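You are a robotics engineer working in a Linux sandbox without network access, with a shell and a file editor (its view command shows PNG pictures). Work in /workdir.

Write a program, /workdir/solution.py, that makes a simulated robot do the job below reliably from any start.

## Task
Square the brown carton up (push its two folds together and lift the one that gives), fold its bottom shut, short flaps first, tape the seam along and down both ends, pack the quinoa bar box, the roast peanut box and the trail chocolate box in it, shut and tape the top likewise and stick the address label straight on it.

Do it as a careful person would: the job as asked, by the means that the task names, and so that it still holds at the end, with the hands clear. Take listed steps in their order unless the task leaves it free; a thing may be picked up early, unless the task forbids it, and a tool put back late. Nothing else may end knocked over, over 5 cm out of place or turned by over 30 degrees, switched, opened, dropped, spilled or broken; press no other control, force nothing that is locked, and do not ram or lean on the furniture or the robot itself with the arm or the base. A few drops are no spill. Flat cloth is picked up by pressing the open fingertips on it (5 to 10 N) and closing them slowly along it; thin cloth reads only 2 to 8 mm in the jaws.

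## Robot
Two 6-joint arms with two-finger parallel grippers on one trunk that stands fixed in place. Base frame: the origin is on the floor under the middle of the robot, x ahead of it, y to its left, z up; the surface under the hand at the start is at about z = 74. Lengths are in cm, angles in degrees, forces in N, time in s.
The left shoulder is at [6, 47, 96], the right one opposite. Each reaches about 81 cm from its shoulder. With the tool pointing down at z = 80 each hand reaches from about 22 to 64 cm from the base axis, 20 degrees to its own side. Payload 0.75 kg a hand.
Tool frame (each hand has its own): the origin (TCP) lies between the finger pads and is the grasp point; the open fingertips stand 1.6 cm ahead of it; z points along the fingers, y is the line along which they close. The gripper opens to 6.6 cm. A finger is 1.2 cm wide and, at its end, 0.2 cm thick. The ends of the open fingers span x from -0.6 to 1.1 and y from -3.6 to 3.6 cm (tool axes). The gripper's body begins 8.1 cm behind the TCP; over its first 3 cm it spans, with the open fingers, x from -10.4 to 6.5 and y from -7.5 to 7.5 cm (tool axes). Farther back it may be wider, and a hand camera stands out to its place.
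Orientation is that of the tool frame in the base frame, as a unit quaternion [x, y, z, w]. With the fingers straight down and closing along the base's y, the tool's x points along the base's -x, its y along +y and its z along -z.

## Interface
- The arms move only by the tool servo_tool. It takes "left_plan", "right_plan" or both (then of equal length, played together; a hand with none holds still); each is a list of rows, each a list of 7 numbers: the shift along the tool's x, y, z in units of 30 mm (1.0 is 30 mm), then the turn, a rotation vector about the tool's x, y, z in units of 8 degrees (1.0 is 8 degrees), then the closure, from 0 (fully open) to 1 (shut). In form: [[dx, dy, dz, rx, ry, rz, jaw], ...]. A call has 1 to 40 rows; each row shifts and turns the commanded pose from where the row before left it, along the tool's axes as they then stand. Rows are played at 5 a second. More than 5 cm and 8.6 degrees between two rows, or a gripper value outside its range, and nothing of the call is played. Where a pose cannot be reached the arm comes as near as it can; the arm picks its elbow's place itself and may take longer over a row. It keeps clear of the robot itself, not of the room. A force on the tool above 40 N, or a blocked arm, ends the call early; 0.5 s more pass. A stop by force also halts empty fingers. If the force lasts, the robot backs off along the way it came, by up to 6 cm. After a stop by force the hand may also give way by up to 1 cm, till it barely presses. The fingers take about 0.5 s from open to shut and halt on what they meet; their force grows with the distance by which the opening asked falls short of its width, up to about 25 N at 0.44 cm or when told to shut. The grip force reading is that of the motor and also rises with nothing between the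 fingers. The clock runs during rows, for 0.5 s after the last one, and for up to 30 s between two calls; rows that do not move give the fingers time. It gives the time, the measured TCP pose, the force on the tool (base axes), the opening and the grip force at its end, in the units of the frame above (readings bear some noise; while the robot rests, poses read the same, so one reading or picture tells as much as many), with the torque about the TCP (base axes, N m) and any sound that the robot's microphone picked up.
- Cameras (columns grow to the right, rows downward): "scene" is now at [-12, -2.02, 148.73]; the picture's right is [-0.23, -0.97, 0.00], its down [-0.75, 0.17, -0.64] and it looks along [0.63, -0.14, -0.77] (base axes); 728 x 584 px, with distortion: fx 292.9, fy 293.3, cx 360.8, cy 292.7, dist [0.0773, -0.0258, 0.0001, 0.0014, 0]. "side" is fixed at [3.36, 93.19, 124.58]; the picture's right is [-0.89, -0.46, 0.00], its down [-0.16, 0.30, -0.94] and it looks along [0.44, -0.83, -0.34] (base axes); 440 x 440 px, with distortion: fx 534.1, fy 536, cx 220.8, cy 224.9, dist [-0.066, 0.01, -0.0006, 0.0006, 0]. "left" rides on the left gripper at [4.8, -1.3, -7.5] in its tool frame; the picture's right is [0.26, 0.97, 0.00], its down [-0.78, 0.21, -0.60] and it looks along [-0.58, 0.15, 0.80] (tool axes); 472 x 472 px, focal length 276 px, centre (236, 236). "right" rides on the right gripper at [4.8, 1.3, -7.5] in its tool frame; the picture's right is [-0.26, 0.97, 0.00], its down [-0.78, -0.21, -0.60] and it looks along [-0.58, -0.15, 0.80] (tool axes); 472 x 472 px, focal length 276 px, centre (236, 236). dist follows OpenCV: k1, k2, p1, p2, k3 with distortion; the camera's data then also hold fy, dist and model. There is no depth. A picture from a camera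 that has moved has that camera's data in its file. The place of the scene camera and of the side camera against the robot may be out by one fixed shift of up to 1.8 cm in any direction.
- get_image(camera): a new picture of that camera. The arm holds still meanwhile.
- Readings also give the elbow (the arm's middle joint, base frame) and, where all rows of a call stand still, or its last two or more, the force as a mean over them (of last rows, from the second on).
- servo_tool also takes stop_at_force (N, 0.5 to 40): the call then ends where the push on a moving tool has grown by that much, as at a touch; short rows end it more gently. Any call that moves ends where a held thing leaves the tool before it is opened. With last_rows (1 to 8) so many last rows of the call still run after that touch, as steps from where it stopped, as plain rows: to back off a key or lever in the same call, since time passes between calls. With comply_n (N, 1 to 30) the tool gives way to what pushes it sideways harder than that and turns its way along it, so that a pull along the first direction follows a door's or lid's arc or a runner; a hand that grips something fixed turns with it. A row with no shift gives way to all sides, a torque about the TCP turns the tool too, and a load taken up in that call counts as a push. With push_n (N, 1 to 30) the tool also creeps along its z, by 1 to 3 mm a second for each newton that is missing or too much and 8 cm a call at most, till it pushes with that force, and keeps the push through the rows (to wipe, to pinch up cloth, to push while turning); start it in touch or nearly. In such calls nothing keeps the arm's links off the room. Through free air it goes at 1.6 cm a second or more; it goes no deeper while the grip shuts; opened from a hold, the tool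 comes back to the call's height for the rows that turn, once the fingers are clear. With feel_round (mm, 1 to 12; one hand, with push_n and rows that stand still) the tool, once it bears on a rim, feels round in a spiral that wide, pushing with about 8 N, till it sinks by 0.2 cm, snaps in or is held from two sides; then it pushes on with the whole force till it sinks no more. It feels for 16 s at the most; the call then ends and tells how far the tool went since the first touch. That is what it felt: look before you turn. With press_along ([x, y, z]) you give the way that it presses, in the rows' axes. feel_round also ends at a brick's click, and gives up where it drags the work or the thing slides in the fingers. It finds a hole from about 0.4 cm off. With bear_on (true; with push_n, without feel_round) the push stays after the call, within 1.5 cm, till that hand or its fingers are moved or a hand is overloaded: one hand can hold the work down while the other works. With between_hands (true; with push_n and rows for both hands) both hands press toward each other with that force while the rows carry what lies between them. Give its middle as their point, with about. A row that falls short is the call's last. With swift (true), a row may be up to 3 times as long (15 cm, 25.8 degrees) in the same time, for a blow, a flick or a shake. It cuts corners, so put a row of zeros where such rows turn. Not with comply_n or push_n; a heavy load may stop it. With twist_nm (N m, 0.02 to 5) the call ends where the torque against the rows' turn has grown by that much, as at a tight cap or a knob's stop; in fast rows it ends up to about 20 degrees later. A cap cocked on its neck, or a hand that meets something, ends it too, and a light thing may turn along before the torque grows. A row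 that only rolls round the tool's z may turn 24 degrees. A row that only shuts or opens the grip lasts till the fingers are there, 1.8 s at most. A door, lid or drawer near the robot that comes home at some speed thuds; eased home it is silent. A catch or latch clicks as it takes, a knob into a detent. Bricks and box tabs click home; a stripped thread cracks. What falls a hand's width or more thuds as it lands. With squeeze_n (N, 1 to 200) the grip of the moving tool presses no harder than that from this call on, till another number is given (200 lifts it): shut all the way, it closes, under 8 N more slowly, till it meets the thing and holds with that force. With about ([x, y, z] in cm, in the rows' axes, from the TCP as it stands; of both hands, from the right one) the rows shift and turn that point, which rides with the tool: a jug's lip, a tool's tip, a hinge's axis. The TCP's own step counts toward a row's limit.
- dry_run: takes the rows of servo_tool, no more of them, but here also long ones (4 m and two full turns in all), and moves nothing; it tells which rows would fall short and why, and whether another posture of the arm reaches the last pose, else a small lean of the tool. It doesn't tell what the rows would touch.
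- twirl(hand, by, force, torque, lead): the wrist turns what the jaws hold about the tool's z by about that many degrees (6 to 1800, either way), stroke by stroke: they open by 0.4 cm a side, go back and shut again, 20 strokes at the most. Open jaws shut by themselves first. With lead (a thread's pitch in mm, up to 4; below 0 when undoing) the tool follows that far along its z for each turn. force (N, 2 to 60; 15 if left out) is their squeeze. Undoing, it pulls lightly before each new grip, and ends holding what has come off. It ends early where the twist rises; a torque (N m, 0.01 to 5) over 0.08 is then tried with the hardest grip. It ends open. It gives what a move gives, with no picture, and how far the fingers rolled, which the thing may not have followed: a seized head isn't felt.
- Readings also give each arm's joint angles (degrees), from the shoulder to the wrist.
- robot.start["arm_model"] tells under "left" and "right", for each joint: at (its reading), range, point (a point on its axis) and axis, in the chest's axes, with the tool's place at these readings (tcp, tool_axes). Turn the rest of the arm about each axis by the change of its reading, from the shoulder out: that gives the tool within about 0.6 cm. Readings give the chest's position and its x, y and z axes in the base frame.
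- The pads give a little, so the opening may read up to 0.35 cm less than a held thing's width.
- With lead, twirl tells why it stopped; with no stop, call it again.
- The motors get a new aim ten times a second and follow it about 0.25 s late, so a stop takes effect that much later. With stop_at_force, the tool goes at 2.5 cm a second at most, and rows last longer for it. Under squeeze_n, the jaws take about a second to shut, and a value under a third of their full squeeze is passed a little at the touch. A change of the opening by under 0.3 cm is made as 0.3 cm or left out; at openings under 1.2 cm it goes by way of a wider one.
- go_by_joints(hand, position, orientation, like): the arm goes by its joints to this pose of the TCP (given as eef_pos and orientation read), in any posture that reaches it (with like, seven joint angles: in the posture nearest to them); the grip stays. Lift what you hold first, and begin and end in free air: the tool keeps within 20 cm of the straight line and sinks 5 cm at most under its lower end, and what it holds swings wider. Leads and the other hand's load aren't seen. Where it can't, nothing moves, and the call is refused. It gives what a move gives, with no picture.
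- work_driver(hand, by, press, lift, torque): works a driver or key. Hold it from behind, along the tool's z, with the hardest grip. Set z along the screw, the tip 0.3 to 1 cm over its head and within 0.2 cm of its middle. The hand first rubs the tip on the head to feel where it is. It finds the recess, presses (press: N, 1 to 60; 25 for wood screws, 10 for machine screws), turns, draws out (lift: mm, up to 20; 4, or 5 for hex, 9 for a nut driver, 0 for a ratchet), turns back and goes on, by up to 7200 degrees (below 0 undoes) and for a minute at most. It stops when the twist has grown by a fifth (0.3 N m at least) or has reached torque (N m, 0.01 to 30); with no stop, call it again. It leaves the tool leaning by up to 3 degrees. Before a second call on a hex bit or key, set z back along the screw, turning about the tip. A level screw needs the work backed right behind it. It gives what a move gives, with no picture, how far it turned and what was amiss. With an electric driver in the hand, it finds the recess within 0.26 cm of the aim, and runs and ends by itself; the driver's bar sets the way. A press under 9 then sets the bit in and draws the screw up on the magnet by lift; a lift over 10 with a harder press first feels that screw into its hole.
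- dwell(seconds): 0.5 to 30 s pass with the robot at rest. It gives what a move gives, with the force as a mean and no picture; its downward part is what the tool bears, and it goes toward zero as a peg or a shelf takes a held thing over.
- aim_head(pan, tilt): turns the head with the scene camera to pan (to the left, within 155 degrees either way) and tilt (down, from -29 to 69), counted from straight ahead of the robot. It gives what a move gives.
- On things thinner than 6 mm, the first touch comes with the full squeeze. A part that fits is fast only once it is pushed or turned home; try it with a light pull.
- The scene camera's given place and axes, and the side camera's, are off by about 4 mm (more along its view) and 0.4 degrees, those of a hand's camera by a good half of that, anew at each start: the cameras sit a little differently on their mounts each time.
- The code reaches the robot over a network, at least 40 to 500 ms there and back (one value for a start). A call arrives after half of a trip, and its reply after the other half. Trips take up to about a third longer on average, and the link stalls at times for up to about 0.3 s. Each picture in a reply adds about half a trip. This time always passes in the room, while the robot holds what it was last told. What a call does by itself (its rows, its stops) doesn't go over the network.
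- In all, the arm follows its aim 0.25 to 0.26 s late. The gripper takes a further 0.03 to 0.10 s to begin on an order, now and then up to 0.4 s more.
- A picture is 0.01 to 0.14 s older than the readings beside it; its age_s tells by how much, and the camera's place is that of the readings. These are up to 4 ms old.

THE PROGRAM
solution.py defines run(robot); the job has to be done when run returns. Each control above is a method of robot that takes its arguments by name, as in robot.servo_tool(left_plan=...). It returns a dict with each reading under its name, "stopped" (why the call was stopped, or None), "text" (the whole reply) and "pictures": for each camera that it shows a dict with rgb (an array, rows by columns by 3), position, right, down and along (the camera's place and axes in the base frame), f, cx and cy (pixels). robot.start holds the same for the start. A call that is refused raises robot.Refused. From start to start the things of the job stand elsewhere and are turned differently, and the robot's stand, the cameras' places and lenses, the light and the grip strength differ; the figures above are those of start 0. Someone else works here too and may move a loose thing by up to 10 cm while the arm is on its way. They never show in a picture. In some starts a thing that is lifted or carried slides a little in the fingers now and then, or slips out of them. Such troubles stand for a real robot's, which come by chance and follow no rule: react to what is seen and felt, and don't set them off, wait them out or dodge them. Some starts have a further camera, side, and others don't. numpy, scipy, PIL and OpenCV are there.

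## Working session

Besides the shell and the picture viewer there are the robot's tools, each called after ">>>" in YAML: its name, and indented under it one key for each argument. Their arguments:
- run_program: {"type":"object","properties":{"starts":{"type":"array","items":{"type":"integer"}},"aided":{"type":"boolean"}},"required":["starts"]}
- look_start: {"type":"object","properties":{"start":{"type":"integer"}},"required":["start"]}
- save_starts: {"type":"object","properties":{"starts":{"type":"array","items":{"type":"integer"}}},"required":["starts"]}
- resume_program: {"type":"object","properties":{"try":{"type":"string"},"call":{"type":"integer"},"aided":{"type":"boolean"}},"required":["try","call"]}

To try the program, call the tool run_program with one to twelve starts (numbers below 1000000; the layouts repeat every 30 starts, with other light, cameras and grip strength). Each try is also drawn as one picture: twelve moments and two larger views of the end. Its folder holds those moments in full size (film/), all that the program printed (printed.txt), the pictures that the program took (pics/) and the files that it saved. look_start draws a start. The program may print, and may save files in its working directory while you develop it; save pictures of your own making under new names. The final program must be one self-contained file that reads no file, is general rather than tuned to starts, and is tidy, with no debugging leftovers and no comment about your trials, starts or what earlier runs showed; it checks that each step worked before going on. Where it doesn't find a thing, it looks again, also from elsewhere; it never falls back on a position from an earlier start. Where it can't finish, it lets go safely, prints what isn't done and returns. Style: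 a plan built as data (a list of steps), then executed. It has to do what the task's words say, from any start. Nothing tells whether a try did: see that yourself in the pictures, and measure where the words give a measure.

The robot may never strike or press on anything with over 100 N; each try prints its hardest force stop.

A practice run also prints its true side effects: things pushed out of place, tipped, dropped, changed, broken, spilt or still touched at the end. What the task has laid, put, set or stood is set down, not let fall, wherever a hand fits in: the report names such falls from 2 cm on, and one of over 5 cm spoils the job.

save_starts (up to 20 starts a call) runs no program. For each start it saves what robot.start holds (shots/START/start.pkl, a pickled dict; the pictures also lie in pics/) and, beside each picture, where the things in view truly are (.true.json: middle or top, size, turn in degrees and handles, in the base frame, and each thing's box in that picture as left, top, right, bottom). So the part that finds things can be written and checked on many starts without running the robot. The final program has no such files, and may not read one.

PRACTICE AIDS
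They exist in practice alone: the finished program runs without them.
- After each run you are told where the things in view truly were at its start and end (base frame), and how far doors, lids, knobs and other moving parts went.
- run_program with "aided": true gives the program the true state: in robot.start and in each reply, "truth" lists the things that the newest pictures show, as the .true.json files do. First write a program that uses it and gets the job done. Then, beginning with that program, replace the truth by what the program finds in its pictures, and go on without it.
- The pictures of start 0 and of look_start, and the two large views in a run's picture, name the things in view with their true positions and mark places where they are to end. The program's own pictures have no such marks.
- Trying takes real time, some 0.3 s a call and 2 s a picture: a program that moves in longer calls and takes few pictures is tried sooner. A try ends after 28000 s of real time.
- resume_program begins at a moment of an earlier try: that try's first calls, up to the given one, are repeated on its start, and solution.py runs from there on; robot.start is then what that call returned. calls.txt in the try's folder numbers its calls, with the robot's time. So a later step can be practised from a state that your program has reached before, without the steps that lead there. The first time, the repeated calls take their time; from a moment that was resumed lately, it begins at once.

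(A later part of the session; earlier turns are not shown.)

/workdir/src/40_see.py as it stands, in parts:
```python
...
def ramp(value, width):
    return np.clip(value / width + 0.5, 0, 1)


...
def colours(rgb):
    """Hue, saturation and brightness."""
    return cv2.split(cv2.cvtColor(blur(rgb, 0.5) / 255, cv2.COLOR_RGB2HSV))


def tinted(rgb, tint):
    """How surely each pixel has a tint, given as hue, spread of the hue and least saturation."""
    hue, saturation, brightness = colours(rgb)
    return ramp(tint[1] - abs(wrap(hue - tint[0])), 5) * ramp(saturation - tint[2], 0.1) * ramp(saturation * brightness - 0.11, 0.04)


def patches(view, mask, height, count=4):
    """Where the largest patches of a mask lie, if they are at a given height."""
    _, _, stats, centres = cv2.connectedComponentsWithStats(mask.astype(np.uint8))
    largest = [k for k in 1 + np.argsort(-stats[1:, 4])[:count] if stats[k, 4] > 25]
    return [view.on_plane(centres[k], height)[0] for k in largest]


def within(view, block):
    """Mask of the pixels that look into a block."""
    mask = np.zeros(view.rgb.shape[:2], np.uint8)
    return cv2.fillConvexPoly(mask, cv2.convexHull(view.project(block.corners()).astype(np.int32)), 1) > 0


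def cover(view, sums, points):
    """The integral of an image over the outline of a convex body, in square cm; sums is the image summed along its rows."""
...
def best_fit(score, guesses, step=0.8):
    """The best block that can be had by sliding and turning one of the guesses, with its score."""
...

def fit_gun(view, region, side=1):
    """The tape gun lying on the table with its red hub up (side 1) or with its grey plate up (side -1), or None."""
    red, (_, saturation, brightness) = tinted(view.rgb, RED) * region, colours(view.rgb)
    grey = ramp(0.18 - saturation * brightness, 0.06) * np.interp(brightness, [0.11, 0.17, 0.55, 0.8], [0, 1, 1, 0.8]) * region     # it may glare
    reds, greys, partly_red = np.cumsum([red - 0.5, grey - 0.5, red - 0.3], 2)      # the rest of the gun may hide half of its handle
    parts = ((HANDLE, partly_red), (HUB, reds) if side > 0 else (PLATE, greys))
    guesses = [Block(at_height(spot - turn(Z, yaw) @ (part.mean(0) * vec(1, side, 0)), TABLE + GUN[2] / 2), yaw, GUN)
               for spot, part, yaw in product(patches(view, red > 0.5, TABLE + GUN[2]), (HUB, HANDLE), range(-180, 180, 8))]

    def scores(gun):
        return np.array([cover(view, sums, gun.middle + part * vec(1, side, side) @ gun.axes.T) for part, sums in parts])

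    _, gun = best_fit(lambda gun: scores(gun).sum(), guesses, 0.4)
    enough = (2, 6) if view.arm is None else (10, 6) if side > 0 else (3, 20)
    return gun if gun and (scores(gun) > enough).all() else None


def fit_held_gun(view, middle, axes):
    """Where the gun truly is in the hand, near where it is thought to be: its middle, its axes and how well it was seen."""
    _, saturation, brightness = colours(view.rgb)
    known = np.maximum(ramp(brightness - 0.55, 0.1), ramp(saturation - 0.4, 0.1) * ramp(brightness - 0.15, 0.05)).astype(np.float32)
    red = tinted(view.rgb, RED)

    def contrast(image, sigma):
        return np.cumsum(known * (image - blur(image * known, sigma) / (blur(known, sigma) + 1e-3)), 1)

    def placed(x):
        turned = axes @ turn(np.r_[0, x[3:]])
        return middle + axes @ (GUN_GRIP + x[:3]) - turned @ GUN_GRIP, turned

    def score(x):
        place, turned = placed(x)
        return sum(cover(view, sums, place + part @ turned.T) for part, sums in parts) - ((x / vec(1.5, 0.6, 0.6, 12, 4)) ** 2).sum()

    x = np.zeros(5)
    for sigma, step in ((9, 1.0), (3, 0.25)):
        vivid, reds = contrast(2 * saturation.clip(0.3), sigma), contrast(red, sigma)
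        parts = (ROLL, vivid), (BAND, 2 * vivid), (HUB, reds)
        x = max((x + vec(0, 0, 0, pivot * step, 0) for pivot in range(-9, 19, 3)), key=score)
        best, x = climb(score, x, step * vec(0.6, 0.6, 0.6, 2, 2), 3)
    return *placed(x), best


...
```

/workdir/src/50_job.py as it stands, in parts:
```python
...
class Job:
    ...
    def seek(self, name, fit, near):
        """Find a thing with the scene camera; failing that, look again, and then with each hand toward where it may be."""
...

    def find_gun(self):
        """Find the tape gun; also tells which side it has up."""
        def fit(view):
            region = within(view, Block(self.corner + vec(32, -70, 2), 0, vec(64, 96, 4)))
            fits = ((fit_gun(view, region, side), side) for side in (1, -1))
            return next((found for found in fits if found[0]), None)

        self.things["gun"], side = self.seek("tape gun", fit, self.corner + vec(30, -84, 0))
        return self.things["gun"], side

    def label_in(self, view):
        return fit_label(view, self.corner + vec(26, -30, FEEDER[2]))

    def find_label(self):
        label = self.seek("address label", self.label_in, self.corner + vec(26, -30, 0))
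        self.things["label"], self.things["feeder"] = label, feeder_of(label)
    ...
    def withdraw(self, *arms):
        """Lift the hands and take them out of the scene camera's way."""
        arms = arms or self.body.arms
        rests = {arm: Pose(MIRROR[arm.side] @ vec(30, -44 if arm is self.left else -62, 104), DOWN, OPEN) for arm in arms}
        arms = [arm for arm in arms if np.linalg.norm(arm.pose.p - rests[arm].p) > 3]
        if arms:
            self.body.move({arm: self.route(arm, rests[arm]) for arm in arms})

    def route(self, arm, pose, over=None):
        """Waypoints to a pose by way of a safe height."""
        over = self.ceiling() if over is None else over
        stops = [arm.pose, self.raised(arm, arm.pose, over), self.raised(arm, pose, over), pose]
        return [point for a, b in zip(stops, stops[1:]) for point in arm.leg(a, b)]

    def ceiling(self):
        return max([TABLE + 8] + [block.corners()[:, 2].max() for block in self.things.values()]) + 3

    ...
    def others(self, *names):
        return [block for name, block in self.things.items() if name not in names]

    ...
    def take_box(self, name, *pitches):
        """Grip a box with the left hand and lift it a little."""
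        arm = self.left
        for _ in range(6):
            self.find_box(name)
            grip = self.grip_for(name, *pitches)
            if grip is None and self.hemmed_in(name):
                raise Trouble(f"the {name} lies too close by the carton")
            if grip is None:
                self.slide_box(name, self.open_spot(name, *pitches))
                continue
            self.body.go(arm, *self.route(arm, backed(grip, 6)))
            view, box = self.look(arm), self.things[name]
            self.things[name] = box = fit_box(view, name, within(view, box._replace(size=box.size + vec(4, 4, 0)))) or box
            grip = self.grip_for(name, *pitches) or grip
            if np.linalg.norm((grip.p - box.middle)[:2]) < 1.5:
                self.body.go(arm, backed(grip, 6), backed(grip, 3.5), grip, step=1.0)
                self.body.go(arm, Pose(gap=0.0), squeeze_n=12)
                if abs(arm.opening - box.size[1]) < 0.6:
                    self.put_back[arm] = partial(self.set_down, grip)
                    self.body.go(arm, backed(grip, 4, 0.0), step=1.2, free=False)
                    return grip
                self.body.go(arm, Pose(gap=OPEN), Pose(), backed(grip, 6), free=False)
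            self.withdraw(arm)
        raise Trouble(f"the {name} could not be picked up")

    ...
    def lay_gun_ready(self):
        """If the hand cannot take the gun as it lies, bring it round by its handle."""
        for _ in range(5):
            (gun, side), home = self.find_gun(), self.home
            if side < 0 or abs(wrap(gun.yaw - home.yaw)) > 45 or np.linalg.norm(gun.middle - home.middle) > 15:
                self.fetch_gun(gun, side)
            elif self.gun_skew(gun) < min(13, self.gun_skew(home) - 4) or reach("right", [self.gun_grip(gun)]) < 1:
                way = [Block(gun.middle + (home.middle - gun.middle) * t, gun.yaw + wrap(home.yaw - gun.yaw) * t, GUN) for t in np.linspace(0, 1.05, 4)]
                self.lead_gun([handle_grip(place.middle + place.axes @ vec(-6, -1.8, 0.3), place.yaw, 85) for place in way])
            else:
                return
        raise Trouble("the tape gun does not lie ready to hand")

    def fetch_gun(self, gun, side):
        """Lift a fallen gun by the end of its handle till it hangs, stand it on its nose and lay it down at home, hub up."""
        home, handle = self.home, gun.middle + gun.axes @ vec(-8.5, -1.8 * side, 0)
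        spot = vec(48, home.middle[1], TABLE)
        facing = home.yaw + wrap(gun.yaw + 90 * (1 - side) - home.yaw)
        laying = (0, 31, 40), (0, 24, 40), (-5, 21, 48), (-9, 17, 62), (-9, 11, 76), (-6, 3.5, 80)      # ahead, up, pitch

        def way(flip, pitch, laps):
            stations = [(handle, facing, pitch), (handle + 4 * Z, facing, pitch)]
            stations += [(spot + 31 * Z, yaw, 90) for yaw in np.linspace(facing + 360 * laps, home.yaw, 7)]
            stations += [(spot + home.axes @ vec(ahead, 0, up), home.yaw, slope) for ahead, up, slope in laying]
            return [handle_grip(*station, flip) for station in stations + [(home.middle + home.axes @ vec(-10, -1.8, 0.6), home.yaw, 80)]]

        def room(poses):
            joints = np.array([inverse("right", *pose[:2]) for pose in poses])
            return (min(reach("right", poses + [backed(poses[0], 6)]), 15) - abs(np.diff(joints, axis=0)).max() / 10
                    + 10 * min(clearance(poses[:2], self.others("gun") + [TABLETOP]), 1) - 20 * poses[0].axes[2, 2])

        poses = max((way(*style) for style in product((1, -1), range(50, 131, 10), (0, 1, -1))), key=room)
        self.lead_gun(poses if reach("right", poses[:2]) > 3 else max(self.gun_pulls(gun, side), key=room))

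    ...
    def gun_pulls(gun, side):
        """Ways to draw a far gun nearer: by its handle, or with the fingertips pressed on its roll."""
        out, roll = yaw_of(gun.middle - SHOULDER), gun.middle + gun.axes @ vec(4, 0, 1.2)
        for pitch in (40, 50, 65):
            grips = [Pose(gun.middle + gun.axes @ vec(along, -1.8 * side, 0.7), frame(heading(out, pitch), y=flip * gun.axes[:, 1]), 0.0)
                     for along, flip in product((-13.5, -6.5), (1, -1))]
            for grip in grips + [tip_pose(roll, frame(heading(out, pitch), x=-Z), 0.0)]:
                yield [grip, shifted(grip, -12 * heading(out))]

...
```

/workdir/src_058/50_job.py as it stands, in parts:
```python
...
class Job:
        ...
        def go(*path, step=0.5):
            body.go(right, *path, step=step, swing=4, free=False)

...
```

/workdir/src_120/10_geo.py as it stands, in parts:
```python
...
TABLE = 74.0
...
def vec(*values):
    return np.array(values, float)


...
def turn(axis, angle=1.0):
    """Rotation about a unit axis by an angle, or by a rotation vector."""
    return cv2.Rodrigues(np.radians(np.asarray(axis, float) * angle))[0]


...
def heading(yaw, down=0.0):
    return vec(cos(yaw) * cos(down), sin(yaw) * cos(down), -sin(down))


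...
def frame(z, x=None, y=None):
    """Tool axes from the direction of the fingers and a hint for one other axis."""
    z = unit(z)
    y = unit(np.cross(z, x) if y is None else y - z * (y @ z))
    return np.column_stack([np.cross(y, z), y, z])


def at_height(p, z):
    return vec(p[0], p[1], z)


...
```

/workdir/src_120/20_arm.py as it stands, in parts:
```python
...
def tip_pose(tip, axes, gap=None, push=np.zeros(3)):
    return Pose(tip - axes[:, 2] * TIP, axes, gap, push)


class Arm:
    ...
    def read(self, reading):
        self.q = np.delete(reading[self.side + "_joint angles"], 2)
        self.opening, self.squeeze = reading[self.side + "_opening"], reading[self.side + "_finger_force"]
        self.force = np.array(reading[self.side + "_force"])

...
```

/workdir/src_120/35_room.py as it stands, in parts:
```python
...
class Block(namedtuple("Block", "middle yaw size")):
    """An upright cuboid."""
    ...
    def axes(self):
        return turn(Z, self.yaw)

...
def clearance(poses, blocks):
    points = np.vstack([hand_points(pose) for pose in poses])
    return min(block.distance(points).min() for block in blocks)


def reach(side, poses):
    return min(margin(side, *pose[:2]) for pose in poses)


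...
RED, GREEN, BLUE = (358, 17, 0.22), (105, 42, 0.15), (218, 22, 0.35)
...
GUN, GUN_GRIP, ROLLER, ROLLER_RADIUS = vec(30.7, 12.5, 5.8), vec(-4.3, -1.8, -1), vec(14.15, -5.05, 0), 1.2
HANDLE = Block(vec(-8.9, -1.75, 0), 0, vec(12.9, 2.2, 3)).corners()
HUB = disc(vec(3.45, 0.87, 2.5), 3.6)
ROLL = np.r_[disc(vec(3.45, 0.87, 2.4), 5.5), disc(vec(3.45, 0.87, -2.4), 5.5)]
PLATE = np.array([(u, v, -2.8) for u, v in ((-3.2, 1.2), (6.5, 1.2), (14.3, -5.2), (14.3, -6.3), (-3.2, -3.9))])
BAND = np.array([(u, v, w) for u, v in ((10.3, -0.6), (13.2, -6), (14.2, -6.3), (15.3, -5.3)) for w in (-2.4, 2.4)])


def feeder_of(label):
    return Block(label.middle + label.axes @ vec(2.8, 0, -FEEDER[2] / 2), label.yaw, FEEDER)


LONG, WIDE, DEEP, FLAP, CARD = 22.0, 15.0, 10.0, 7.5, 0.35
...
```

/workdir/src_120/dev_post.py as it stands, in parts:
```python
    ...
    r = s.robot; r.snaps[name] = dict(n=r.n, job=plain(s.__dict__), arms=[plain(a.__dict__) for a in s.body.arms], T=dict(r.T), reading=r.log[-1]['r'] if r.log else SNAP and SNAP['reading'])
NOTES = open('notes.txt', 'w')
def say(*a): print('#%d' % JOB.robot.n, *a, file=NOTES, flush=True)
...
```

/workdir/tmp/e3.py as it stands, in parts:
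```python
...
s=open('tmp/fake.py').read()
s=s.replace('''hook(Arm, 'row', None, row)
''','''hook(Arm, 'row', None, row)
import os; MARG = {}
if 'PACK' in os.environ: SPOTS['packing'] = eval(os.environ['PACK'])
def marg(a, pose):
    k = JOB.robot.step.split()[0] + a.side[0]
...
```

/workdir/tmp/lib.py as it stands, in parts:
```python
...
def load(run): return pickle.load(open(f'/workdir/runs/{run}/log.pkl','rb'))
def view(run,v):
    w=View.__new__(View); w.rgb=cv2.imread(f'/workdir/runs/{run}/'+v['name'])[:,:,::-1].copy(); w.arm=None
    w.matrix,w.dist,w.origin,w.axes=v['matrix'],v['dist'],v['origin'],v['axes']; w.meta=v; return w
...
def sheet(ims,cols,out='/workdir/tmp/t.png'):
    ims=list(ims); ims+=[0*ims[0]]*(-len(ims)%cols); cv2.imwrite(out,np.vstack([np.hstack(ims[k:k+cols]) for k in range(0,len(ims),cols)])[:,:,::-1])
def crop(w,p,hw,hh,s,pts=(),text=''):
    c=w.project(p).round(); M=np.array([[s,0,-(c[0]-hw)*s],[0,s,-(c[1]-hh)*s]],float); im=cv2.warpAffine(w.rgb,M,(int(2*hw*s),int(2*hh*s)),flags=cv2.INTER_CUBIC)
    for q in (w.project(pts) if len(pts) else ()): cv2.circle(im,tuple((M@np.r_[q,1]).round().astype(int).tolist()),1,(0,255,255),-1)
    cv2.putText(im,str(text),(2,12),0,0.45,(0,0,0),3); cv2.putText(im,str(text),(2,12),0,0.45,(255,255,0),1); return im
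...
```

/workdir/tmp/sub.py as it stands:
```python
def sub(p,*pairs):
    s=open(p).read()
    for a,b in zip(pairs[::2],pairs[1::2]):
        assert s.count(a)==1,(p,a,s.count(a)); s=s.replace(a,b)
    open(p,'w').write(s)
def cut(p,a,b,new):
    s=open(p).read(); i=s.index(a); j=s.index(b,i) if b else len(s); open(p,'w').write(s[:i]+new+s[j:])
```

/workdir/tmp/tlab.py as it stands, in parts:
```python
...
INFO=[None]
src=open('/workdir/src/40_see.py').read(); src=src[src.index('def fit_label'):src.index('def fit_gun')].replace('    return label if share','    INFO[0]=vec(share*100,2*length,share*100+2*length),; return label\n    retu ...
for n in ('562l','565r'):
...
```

View /workdir/tmp/a.png

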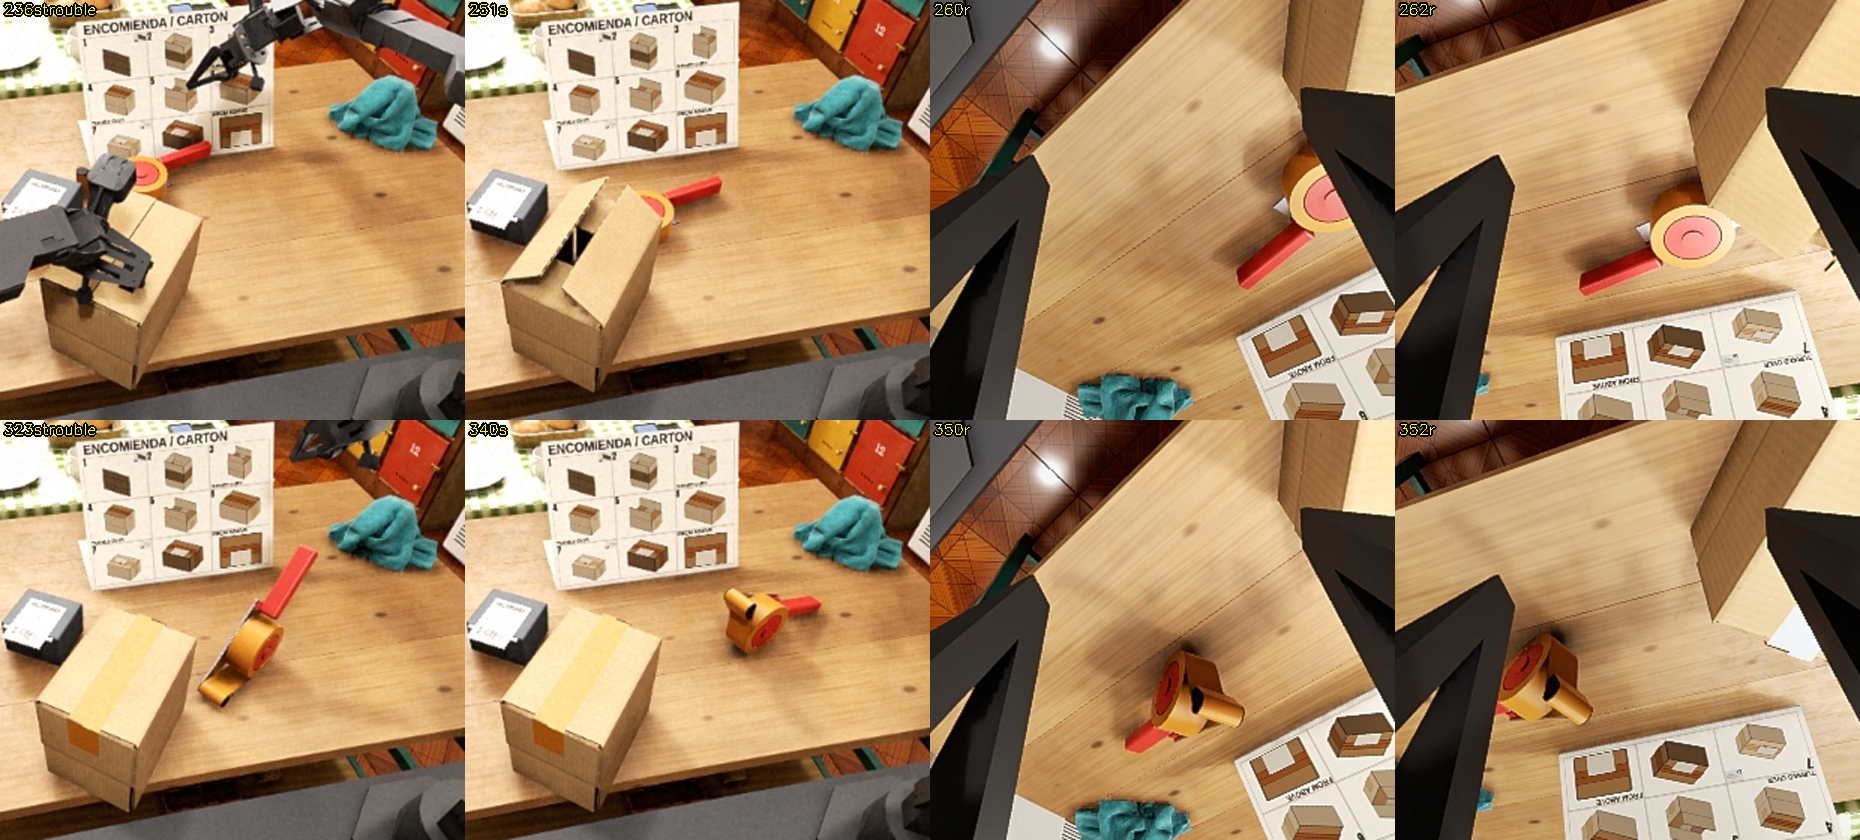

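```bash
cd /workdir; for f in $(ls runs/*/notes.txt | awk -F'[/_]' '$2>=80'); do grep -H "TROUBLE.*right hand): the held thing left" $f | sed -E 's/the move was stopped: stopped//; s/\(right hand\).*measured one//; s/ L lag.*//; s/notes.txt//' | cut -c1-230; done; echo; cat > tmp/q.py <<'E'
from lib import *
for run,a,b in (('121_start660',226,236),('121_start660',280,289),('121_start660',317,323),('118_start633',299,304),('120_start663',270,284)):
    L=load(run); print(run)
    for e in L['log']:
        if a<=e['n']<=b: r=e['r']; print(e['n'],r['time_s'],r['right_eef_pos'],r['right_opening'],r['right_finger_force'],r['right_joint angles'],r.get('heard'))
E
cd tmp; python3 q.py
```

```text
runs/083_start13/:#258 TROUBLE  in row 10  [('tape', 'self.take_gun()'), ('take_gun', 'body.go(arm, *arm.through(*self.gun_lift(gun)), step=1.5, fr'), ('go', 'self.move({arm: path}, **options)')]
runs/084_start13/:#336 TROUBLE  in row 5  [('carry_out', 'job.retreat()'), ('retreat', 'body.go(arm, Pose(gap=gap), Pose(), *[pose for pose in clear'), ('go', 'self.move({arm: path}, **options)')]
runs/087_start13/:#384 TROUBLE  in row 26  [('tape', 'self.put_gun()'), ('put_gun', 'body.go(arm, *arm.through(self.gun_lift(self.home)[1]))'), ('go', 'self.move({arm: path}, **options)')]
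runs/106_start61/:#594 TROUBLE  in row 7  [('tape', 'self.take_gun()'), ('take_gun', 'body.go(arm, *arm.through(*self.gun_lift(gun)), step=1.5, fr'), ('go', 'self.move({arm: path}, **options)')]
runs/106_start61/:#612 TROUBLE  in row 9  [('tape', 'self.take_gun()'), ('take_gun', 'body.go(arm, *arm.through(*self.gun_lift(gun)), step=1.5, fr'), ('go', 'self.move({arm: path}, **options)')]
runs/106_start63/:#234 TROUBLE  in row 6  [('tape', 'self.take_gun()'), ('take_gun', 'body.go(arm, *arm.through(*self.gun_lift(gun)), step=1.5, fr'), ('go', 'self.move({arm: path}, **options)')]
runs/106_start63/:#253 TROUBLE  in row 18  [('tape', 'self.take_gun()'), ('take_gun', 'body.go(arm, *arm.through(*self.gun_lift(gun)), step=1.5, fr'), ('go', 'self.move({arm: path}, **options)')]
runs/110_start63/:#321 TROUBLE  in row 13  [('tape', 'run.far_half()'), ('far_half', 'self.body.go(self.arm, *self.arm.through(inverse("right", *s'), ('go', 'self.move({arm: path}, **options)')]
runs/113_start63/:#489 TROUBLE  in row 16  [('put_gun', 'body.go(arm, *arm.through(*self.gun_lift(self.home)[::-1]), '), ('go', 'self.move({arm: path}, **options)'), ('new', 'r = old(*a, **k)')]
runs/114_start354/:#245 TROUBLE  in row 8  [('new', 'r = old(*a, **k)'), ('go', 'self.body.go(self.arm, *[self.roll(*spot) for spot in spots]'), ('go', 'self.move({arm: path}, **options)')]
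runs/116_start373/:#522 TROUBLE  in row 39  [('tape', 'self.take_gun()'), ('take_gun', 'body.go(arm, *arm.through(*self.gun_lift(gun)), step=2, free'), ('go', 'self.move({arm: path}, **options)')]
runs/118_start633/:#303 TROUBLE  in row 19  [('tape', 'self.put_gun()'), ('put_gun', 'body.go(arm, *arm.through(*self.gun_lift(self.home)[::-1]), '), ('go', 'self.move({arm: path}, **options)')]
runs/120_start660/:#234 TROUBLE  in row 9  [('new', 'r = old(*a, **k)'), ('go', 'self.body.go(self.arm, *[self.roll(*spot) for spot in spots]'), ('go', 'self.move({arm: path}, **options)')]
runs/121_start660/:#322 TROUBLE  in row 18  [('tape', 'self.put_gun()'), ('put_gun', 'body.go(arm, *arm.through(*self.gun_lift(self.home)[::-1]), '), ('go', 'self.move({arm: path}, **options)')]

121_start660
227 649.6 [44.58, -70.92, 81.47] 6.59 0.1 [-39.2, 21.9, 0.0, 122.9, 89.9, 17.0, 68.2] None
228 651.8 [49.02, -71.79, 76.16] 6.59 0.0 [-36.1, 35.1, 0.0, 112.9, 105.1, 16.1, 55.9] None
229 653.2 [49.14, -71.85, 76.1] 2.18 33.0 [-36.1, 35.3, 0.0, 112.8, 106.7, 16.1, 54.1] None
230 662.1 [51.58, -54.58, 93.51] 2.18 32.9 [-21.1, 8.4, 0.0, 115.6, 55.9, 34.5, -22.1] None
231 669.0 [48.58, -39.75, 114.36] 2.18 33.5 [0.4, -7.8, 0.0, 92.0, 23.2, 62.1, -34.8] None
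232 670.7 [55.27, -28.05, 111.88] 2.18 32.5 [8.0, 17.1, 0.0, 66.6, 38.3, 74.1, -40.4] None
233 671.8 [55.32, -28.02, 111.84] 2.18 32.8 [8.0, 17.2, 0.0, 66.4, 38.3, 74.1, -40.4] None
235 675.1 [56.91, -29.33, 105.25] 0.0 26.0 [3.7, 20.8, 0.0, 77.0, 50.9, 67.5, -51.1] thud
121_start660
281 821.1 [42.66, -70.67, 81.43] 6.59 0.1 [-41.7, 20.4, 0.0, 126.1, 91.3, 19.6, 63.8] None
282 823.2 [47.21, -71.99, 76.26] 6.59 0.0 [-38.4, 33.7, 0.0, 115.9, 105.1, 18.3, 52.2] None
283 824.5 [47.46, -71.95, 76.2] 2.18 32.9 [-38.0, 33.9, 0.0, 115.8, 107.6, 18.0, 49.7] None
284 833.2 [51.08, -53.42, 94.27] 2.18 32.9 [-20.2, 6.5, 0.0, 116.8, 55.8, 35.1, -31.4] None
285 839.6 [48.57, -39.53, 114.18] 2.18 33.1 [1.1, -8.1, 0.0, 92.7, 22.2, 61.0, -33.8] None
286 841.3 [55.36, -26.77, 111.84] 2.18 33.2 [9.4, 18.9, 0.0, 63.7, 38.1, 75.6, -40.2] None
287 842.2 [55.4, -26.73, 111.88] 2.18 32.9 [9.4, 19.1, 0.0, 63.3, 38.1, 75.9, -40.2] None
289 845.7 [57.26, -28.34, 102.69] 2.18 32.9 [4.0, 23.3, 0.0, 79.7, 56.0, 65.3, -57.2] None
121_start660
317 908.3 [16.87, 3.57, 97.12] 2.21 33.0 [99.4, 32.8, 0.0, 86.6, -75.3, 79.5, 49.2] rip
318 913.9 [21.5, -0.26, 104.18] 2.21 33.0 [90.3, 11.8, 0.0, 96.2, -62.2, 62.7, 50.0] snap
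319 919.4 [37.63, -13.23, 119.23] 2.18 33.0 [49.0, -7.3, 0.0, 85.7, -6.2, 54.0, -5.2] None
320 922.1 [37.6, -13.21, 119.23] 2.18 33.0 [49.0, -7.3, 0.0, 85.6, -6.1, 54.0, -5.2] None
321 927.6 [37.6, -13.2, 119.23] 2.18 32.8 [49.0, -7.3, 0.0, 85.6, -6.0, 54.0, -5.2] None
322 932.4 [48.68, -39.25, 115.52] 0.0 25.9 [1.2, -8.5, 0.0, 91.4, 23.1, 61.0, -35.0] thud
118_start633
299 796.8 [26.09, 2.8, 103.82] 2.38 21.9 [84.2, 17.1, 0.0, 90.1, -64.1, 56.5, 46.1] None
300 802.3 [42.22, -10.99, 119.33] 2.23 21.9 [47.0, 0.6, 0.0, 77.8, -7.1, 51.2, -6.7] snap
301 804.7 [42.21, -10.95, 119.31] 2.23 21.7 [47.0, 0.6, 0.0, 77.8, -7.0, 51.2, -6.7] None
302 810.2 [42.21, -10.95, 119.31] 2.23 21.6 [47.0, 0.7, 0.0, 77.8, -7.0, 51.2, -6.7] None
303 815.2 [54.63, -39.84, 114.42] 0.0 16.5 [0.4, 2.1, 0.0, 81.7, 23.3, 59.4, -37.4] thud
120_start663
270 743.7 [48.06, -51.83, 76.03] 2.18 33.1 [-15.1, 28.8, 0.0, 128.4, 119.7, 21.3, 31.8] None
271 746.1 [43.91, -52.98, 81.53] 6.58 0.0 [-19.4, 14.4, 0.0, 137.0, 101.0, 20.9, 48.1] None
272 748.7 [49.49, -54.54, 107.67] 6.58 0.1 [-18.7, -13.7, 0.0, 128.0, 100.4, 20.3, 48.1] None
273 756.5 [30.36, -62.28, 103.74] 6.58 0.0 [-31.4, -13.6, 0.0, 109.1, -1.0, 84.1, -33.0] None
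276 764.4 [56.67, -22.91, 94.75] 6.58 0.0 [25.3, 36.2, 0.0, 58.3, 0.3, 74.9, -115.7] None
278 771.4 [30.17, -61.88, 104.25] 6.58 0.1 [-31.0, -14.6, 0.0, 109.0, -0.9, 84.8, -32.4] None
280 780.3 [29.86, -17.93, 86.82] 0.0 25.9 [34.2, 26.1, 0.0, 152.0, 147.1, 78.3, -118.0] None
281 782.5 [31.92, -15.27, 87.15] 0.0 25.8 [37.1, 26.3, 0.0, 146.0, 149.5, 73.5, -115.2] None
282 784.4 [32.65, -15.67, 92.68] 0.0 26.3 [31.9, 13.5, 0.0, 144.6, 135.8, 64.1, -93.3] None
283 786.2 [34.69, -16.16, 97.78] 0.0 25.9 [23.9, 9.7, 0.0, 136.1, 115.6, 67.1, -55.2] None
284 788.1 [37.55, -16.66, 98.53] 0.0 26.3 [18.6, 18.0, 0.0, 126.2, 107.5, 78.4, -30.0] None
```

```bash
cd /workdir; cp -r src src_121; cat > tmp/e.py <<'E'
from sub import sub,cut
sub('/workdir/src/35_room.py','''for w in (-2.4, 2.4)])

''','''for w in (-2.4, 2.4)])

# How the gun can rest on the table: its axes and the height of its middle.
RESTS = {"hub up": (np.eye(3), 2.9), "plate up": (turn(X, 180), 2.9),
         "on its roll": (turn(Y, -21) @ turn(X, -90), 5.0), "on its roller": (turn(Y, -7) @ turn(X, 90), 4.6)}

''')
cut('/workdir/src/40_see.py','def fit_gun(','def fit_held_gun','''def fit_gun(view, region, rest="hub up"):
    """The tape gun resting on the table in a given way, or None; it is known by its red handle and by what it has uppermost."""
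    red, (_, saturation, brightness), (axes, height) = tinted(view.rgb, RED) * region, colours(view.rgb), RESTS[rest]
    grey = ramp(0.18 - saturation * brightness, 0.06) * np.interp(brightness, [0.11, 0.17, 0.55, 0.8], [0, 1, 1, 0.8])     # it may glare
    vivid = ramp(saturation - np.median(saturation[region & (saturation > 0.2)]) - 0.17, 0.1) if red.any() else red
    top, colour, least = {"hub up": (HUB, red, [(2, 6), (10, 6)]), "plate up": (PLATE, grey, [(2, 9), (3, 20)])
                          }.get(rest, (ROLL, np.max([vivid, red, 0.6 * grey], 0), [(2, 32), (2, 32)]))
    parts = (HANDLE @ axes.T, np.cumsum(red - 0.3, 1)), (top @ axes.T, np.cumsum(colour * region - 0.5, 1))      # half the handle may be hidden
    guesses = [Block(at_height(spot - turn(Z, yaw) @ axes @ part.mean(0), TABLE + height), yaw, GUN)
               for spot, part, yaw in product(patches(view, red > 0.5, TABLE + GUN[2]), (HUB, HANDLE), range(-180, 180, 8))]

    def scores(gun):
        return np.array([cover(view, sums, gun.middle + part @ gun.axes.T) for part, sums in parts])

    _, gun = best_fit(lambda gun: scores(gun).sum(), guesses, 0.4)
    return gun if gun and (scores(gun) > least[view.arm is not None]).all() else None


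''')
E
cat > tmp/tp.py <<'E'
from lib import *
import lib
src=open('/workdir/src/40_see.py').read(); src=src[src.index('def fit_gun'):src.index('def fit_held_gun')]
exec(src.replace('return gun if gun and','return gun, gun and scores(gun), gun if gun and'))
ims=[]
V=[(r,v) for r,v,g in pickle.load(open('plate.pkl','rb')) if v['name'][:3] in ('324','529','241','254','247')]
V+=[('121_start660',v) for v in load('121_start660')['views'] if v['name'][:3] in ('219','251','260','262','340','343','350','352','354')]
for run,v in V:
    w=view(run,v); w.arm=v['side']; c=v['world']['corner']; region=within(w,Block(c+vec(32,-70,2),0,vec(64,96,4)))
    F={r:fit_gun(w,region,r) for r in RESTS}
    print(run[:3],v['name'],' | '.join('%s %s %s%s'%(b.middle[:2].round(),round(b.yaw),s.round(),' OK' if ok else '') if b else '-' for b,s,ok in F.values()))
    b=F['on its roll'][0]
    if b and v['name']>'33' and run[:3]=='121': ims.append(crop(w,b.middle,70,70,2,b.middle+np.r_[HANDLE,ROLL]@RESTS['on its roll'][0].T@b.axes.T,v['name']))
sheet(ims,5)
E
cd tmp; python3 e.py; python3 tp.py
```

```text
085 324s.png [ 65. -53.] 141 [0. 2.] | [ 56. -48.] 165 [10. 23.] OK | [ 57. -49.] 154 [13. 17.] | [ 53. -46.] 152 [ 8. 21.]
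116 529s.png [ 58. -64.] 119 [ 6. -7.] | [ 58. -66.] 141 [ 6. 15.] OK | [ 56. -63.] 127 [ 1. 23.] | [ 56. -63.] 128 [ 2. 22.]
120 241s.png [ 59. -58.] 127 [ 3. -5.] | [ 58. -50.] 123 [ 8. 20.] OK | [ 56. -48.] 117 [ 2. 19.] | [ 56. -47.] 118 [ 0. 18.]
120 247l.png [ 61. -59.] 113 [-0. -4.] | [ 64. -69.] -71 [-1.  7.] | [ 64. -63.] 116 [ -3. -10.] | [ 62. -59.] 116 [  1. -12.]
120 254r.png [ 59. -58.] 128 [ 3. -6.] | [ 58. -50.] 123 [ 7. 25.] OK | [ 55. -54.] 141 [ 9. 23.] | [ 56. -55.] 141 [ 8. 24.]
121 219s.png [ 53. -71.] -12 [34. 12.] OK | [ 61. -77.] -15 [18. -8.] | [ 51. -69.] 7 [30. 57.] OK | [ 51. -69.] 15 [20. 57.] OK
121 251s.png [ 56. -34.] 103 [22. -8.] | [ 72. -35.] 28 [2. 7.] | [ 55. -38.] 131 [12. -9.] | [ 56. -37.] 127 [ 16. -10.]
121 260r.png [ 56. -33.] 103 [26.  3.] | [ 58. -27.] 105 [24.  7.] | [ 54. -34.] 126 [20. 10.] | [ 55. -35.] 128 [16.  8.]
121 262r.png [ 56. -33.] 101 [26. 14.] OK | [ 69. -32.] -6 [5. 9.] | [ 54. -34.] 127 [20. 14.] | [ 59. -41.] -91 [23. 13.]
121 340s.png [ 51. -53.] 110 [13. -3.] | [ 61. -71.] -55 [  5. -14.] | [ 53. -54.] 113 [12. 34.] OK | [ 53. -53.] 116 [12. 32.] OK
121 343l.png - | - | - | -
121 350r.png [ 52. -53.] 111 [10. -3.] | [ 64. -73.] -51 [ 3. -8.] | [ 53. -54.] 112 [10. 32.] OK | [ 53. -53.] 114 [10. 31.]
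121 352r.png [ 61. -61.] -48 [ 10. -13.] | [ 58. -64.] -53 [9. 6.] | [ 54. -54.] 112 [-6. 34.] | [ 50. -51.] 132 [ 6. 25.]
121 354r.png [ 51. -54.] 112 [ 9. -5.] | [ 64. -47.] 23 [-7.  6.] | [ 54. -54.] 111 [ 9. 32.] | [ 53. -53.] 115 [ 9. 31.]
```

View /workdir/tmp/t.png

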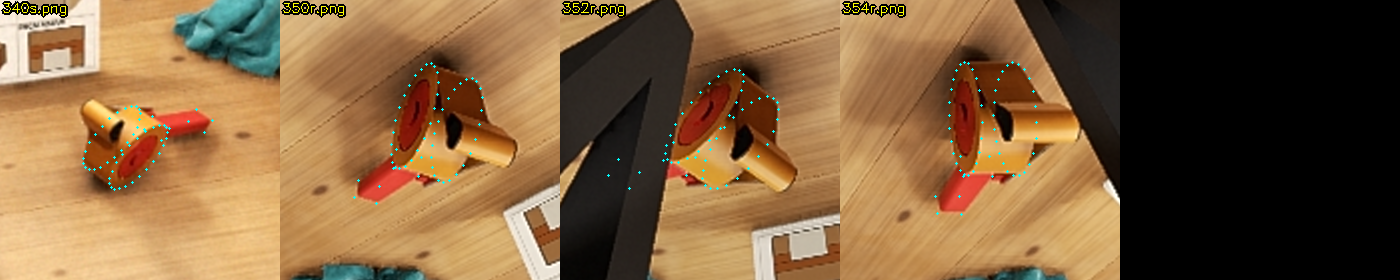

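```bash
cd /workdir; cat > tmp/e.py <<'E'
from sub import sub,cut
cut('/workdir/src/35_room.py','# How the gun can rest','\n\ndef feeder_of','''# How the gun rests on the table, by where its hub faces (up, down or sideways): its axes and the height of its middle.
RESTS = {1: (np.eye(3), 2.9), -1: (turn(X, 180), 2.9), 0: (turn(Y, -21) @ turn(X, -90), 5.0)}
''')
cut('/workdir/src/40_see.py','def fit_gun(','def fit_held_gun','''def fit_gun(view, region, side=1):
    """The tape gun with its red hub up (side 1), its grey plate up (-1) or standing on its roll (0), or None."""
    red, (_, saturation, brightness), (axes, height) = tinted(view.rgb, RED) * region, colours(view.rgb), RESTS[side]
    if not red.any():
        return None
    grey = ramp(0.18 - saturation * brightness, 0.06) * np.interp(brightness, [0.11, 0.17, 0.55, 0.8], [0, 1, 1, 0.8])     # it may glare
    vivid = ramp(saturation - np.median(saturation[region & (saturation > 0.17)]) - 0.17, 0.1)
    top, colour, afar, close = {1: (HUB, red, (2, 6), (10, 6)), -1: (PLATE, grey, (2, 9), (3, 20)),
                                0: (ROLL, np.max([vivid, red, 0.6 * grey], 0), (2, 22), (2, 22))}[side]
    parts = (HANDLE @ axes.T, np.cumsum(red - 0.3, 1)), (top @ axes.T, np.cumsum(colour * region - 0.5, 1))      # half the handle may be hidden
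    guesses = [Block(at_height(spot - turn(Z, yaw) @ axes @ part.mean(0), TABLE + height), yaw, GUN)
               for spot, part, yaw in product(patches(view, red > 0.5, TABLE + GUN[2]), (HUB, HANDLE), range(-180, 180, 8))]

    def scores(gun):
        return np.array([cover(view, sums, gun.middle + part @ gun.axes.T) for part, sums in parts])

    _, gun = best_fit(lambda gun: scores(gun).sum(), guesses, 0.4)
    return gun if gun and (scores(gun) > (afar if view.arm is None else close)).all() else None


''')
cut('/workdir/src/50_job.py','    def find_gun(','    def label_in','''    def find_gun(self):
        """Find the tape gun, lying or else standing; also tells where its hub faces."""
        def fit(sides, view):
            region = within(view, Block(self.corner + vec(32, -70, 2), 0, vec(64, 96, 4)))
            fits = ((fit_gun(view, region, side), side) for side in sides)
            return next((found for found in fits if found[0]), None)

        near = self.corner + vec(30, -84, 0)
        try:
            self.things["gun"], side = self.seek("tape gun", partial(fit, (1, -1)), near)
        except Trouble:
            self.things["gun"], side = self.seek("tape gun", partial(fit, (0,)), near)
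        return self.things["gun"], side

''')
sub('/workdir/src/50_job.py','''        for _ in range(5):
            (gun, side), home = self.find_gun(), self.home
            if side < 0 or''','''        for _ in range(6):
            (gun, side), home = self.find_gun(), self.home
            if side == 0:
                self.tip_gun(gun)
            elif side < 0 or''','''    def fetch_gun(''','''    def tip_gun(self, gun):
        """Push a standing gun over by the top of its roll, so that its hub comes up if there is room for that."""
        body, arm, axes = self.body, self.right, gun.axes @ RESTS[0][0]
        top, roller = gun.middle + axes @ ROLL.mean(0) + 3.3 * Z, Block(gun.middle + axes @ ROLLER, gun.yaw, vec(5, 6, 4))

        def way(side, pitch, skew):
            push = heading(gun.yaw - 90 * side)
            hand = frame(heading(gun.yaw - 90 * side + skew, pitch), x=-Z)
            poses = [tip_pose(top + push * along + Z * up, hand, 0.0) for along, up in ((-6, 0), (-2.6, 0), (4.5, 0), (4.5, 5))]
            room = min(clearance(poses, self.others("gun")), clearance(poses[:2], [roller]), 1)
            return min(reach("right", poses), 8) + 10 * room + side - abs(skew) / 90, poses

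        _, poses = max((way(*style) for style in product((1, -1), (70, 55, 40), range(-180, 180, 30))), key=lambda option: option[0])
        body.go(arm, *self.route(arm, poses[0], max(self.ceiling(), roller.middle[2] + 5)))
        body.go(arm, *poses, step=0.7)
        self.withdraw(arm)

    def fetch_gun(''')
E
cat > tmp/tp.py <<'E'
from lib import *
V=[(r,v) for r,v,g in pickle.load(open('plate.pkl','rb'))]
V+=[('121_start660',v) for v in load('121_start660')['views'] if v['name'][:3] in ('219','251','260','262','340','343','350','352','354')]
for run,v in V:
    w=view(run,v); w.arm=v['side']; c=v['world']['corner']; region=within(w,Block(c+vec(32,-70,2),0,vec(64,96,4)))
    print(run[:3],v['name'],[(r,b.middle[:2].round(),round(b.yaw)) for r in RESTS for b in [fit_gun(w,region,r)] if b])
E
cd tmp; python3 e.py; python3 tp.py; cd ..; python3 tmp/mk.py one 120_start660 13 13
```

```text
085 324s.png [(-1, array([ 56., -48.]), 165)]
087 342r.png [(1, array([ 66., -67.]), 1), (0, array([ 66., -68.]), 4)]
087 410r.png [(1, array([ 65., -67.]), 2), (0, array([ 65., -69.]), 3)]
116 529s.png [(-1, array([ 58., -66.]), 141)]
116 548r.png [(1, array([ 68., -67.]), 1), (0, array([ 68., -69.]), 0)]
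120 241s.png [(-1, array([ 58., -50.]), 123)]
120 245l.png []
120 247l.png []
120 249l.png []
120 252r.png [(-1, array([ 58., -50.]), 123), (0, array([ 55., -54.]), 142)]
120 254r.png [(-1, array([ 58., -50.]), 123), (0, array([ 55., -54.]), 141)]
120 256r.png [(-1, array([ 58., -50.]), 123)]
121 219s.png [(1, array([ 53., -71.]), -12), (0, array([ 51., -69.]), 7)]
121 251s.png []
121 260r.png []
121 262r.png [(1, array([ 56., -33.]), 101)]
121 340s.png [(0, array([ 53., -54.]), 113)]
121 343l.png []
121 350r.png [(0, array([ 53., -54.]), 112)]
121 352r.png []
121 354r.png [(0, array([ 54., -54.]), 111)]
resume 120_start660 call 218
```

```bash
cd /workdir && wc -l solution.py src/*.py && tail -30 solution.py
```

```text
  2114 solution.py
   132 src/10_geo.py
   160 src/20_arm.py
   100 src/30_cal.py
   140 src/35_room.py
    71 src/37_poses.py
   276 src/40_see.py
   937 src/50_job.py
   137 src/60_tape.py
    65 src/80_plan.py
    70 src/dev_post.py
    21 src/dev_pre.py
  4223 total
hook(None, 'fit_carton', lambda r, *a: say('carton', r[0].middle, 'yaw %.0f wall %.0f q %.2f' % (r[0].block().yaw, r[0].wall, r[1]), r[0].flaps[r[0].upper].round(), truth(JOB)))
hook(None, 'fit_held_gun', lambda r, v, m, A: say('   gauge', (r[0] + r[1] @ ROLLER - m - A @ ROLLER) @ A, 'q %.0f' % r[2]))
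hook(None, 'taped', lambda r, *a: say('taped', r.astype(int)))
hook(None, 'solve_errors', lambda r, *a: say('cal', r[1:]))
hook(TapeRun, 'go', rolled); hook(TapeRun, 'steer', rolled)
hook(Body, 'wait', None, lambda *a: (PICS and JOB.look(None, 'hold'), say('  hold', arms(JOB), truth(JOB))))
_init = Trouble.__init__
def tinit(s, m): _init(s, m); say('TROUBLE', m, [(f.name, f.line[:60]) for f in traceback.extract_stack()[-5:-2]], arms(JOB)); print('#%d' % JOB.robot.n, JOB.robot.step, 'TROUBLE', m[:150]); 'FAKE' in globals() or JOB.look(None, 'trouble')
Trouble.__init__ = tinit
def steps(job, first=0, last=99):
    for k, (what, actions) in list(enumerate(plan()))[first:last + 1]:
        snap(job, str(k)); job.robot.step = '%d %s' % (k, actions[-1][0].__name__); say('--', k, what)
        t = carry_out(job, actions)
        if t is not None: print('GAVE UP', what, t); return False
    return True
def run(robot):
    global JOB
    if SNAP: robot.start = {**SNAP['reading'], **robot.start}
    r = Proxy(robot, SNAP['n'] if SNAP else 0); JOB = job = Job(r); r.arms = job.body.arms
    if SNAP:
        job.__dict__.update(unplain(SNAP['job'])); r.T = {**SNAP['T'], **r.T}
        for a, d in zip(job.body.arms, SNAP['arms']): a.__dict__.update(unplain(d))
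    try:
        dev(job)
    except Exception:
        tb = traceback.extract_tb(sys.exc_info()[2]); print('>> #%d' % r.n, repr(sys.exc_info()[1]), [(f.name, f.lineno) for f in tb[3:]], tb[-1].line[:150])
    snap(job, 'end'); r.save(); print('end at call', r.n, r.step)
PICS = 1
def dev(job):
    steps(job, int(FROM), int(FROM))
```

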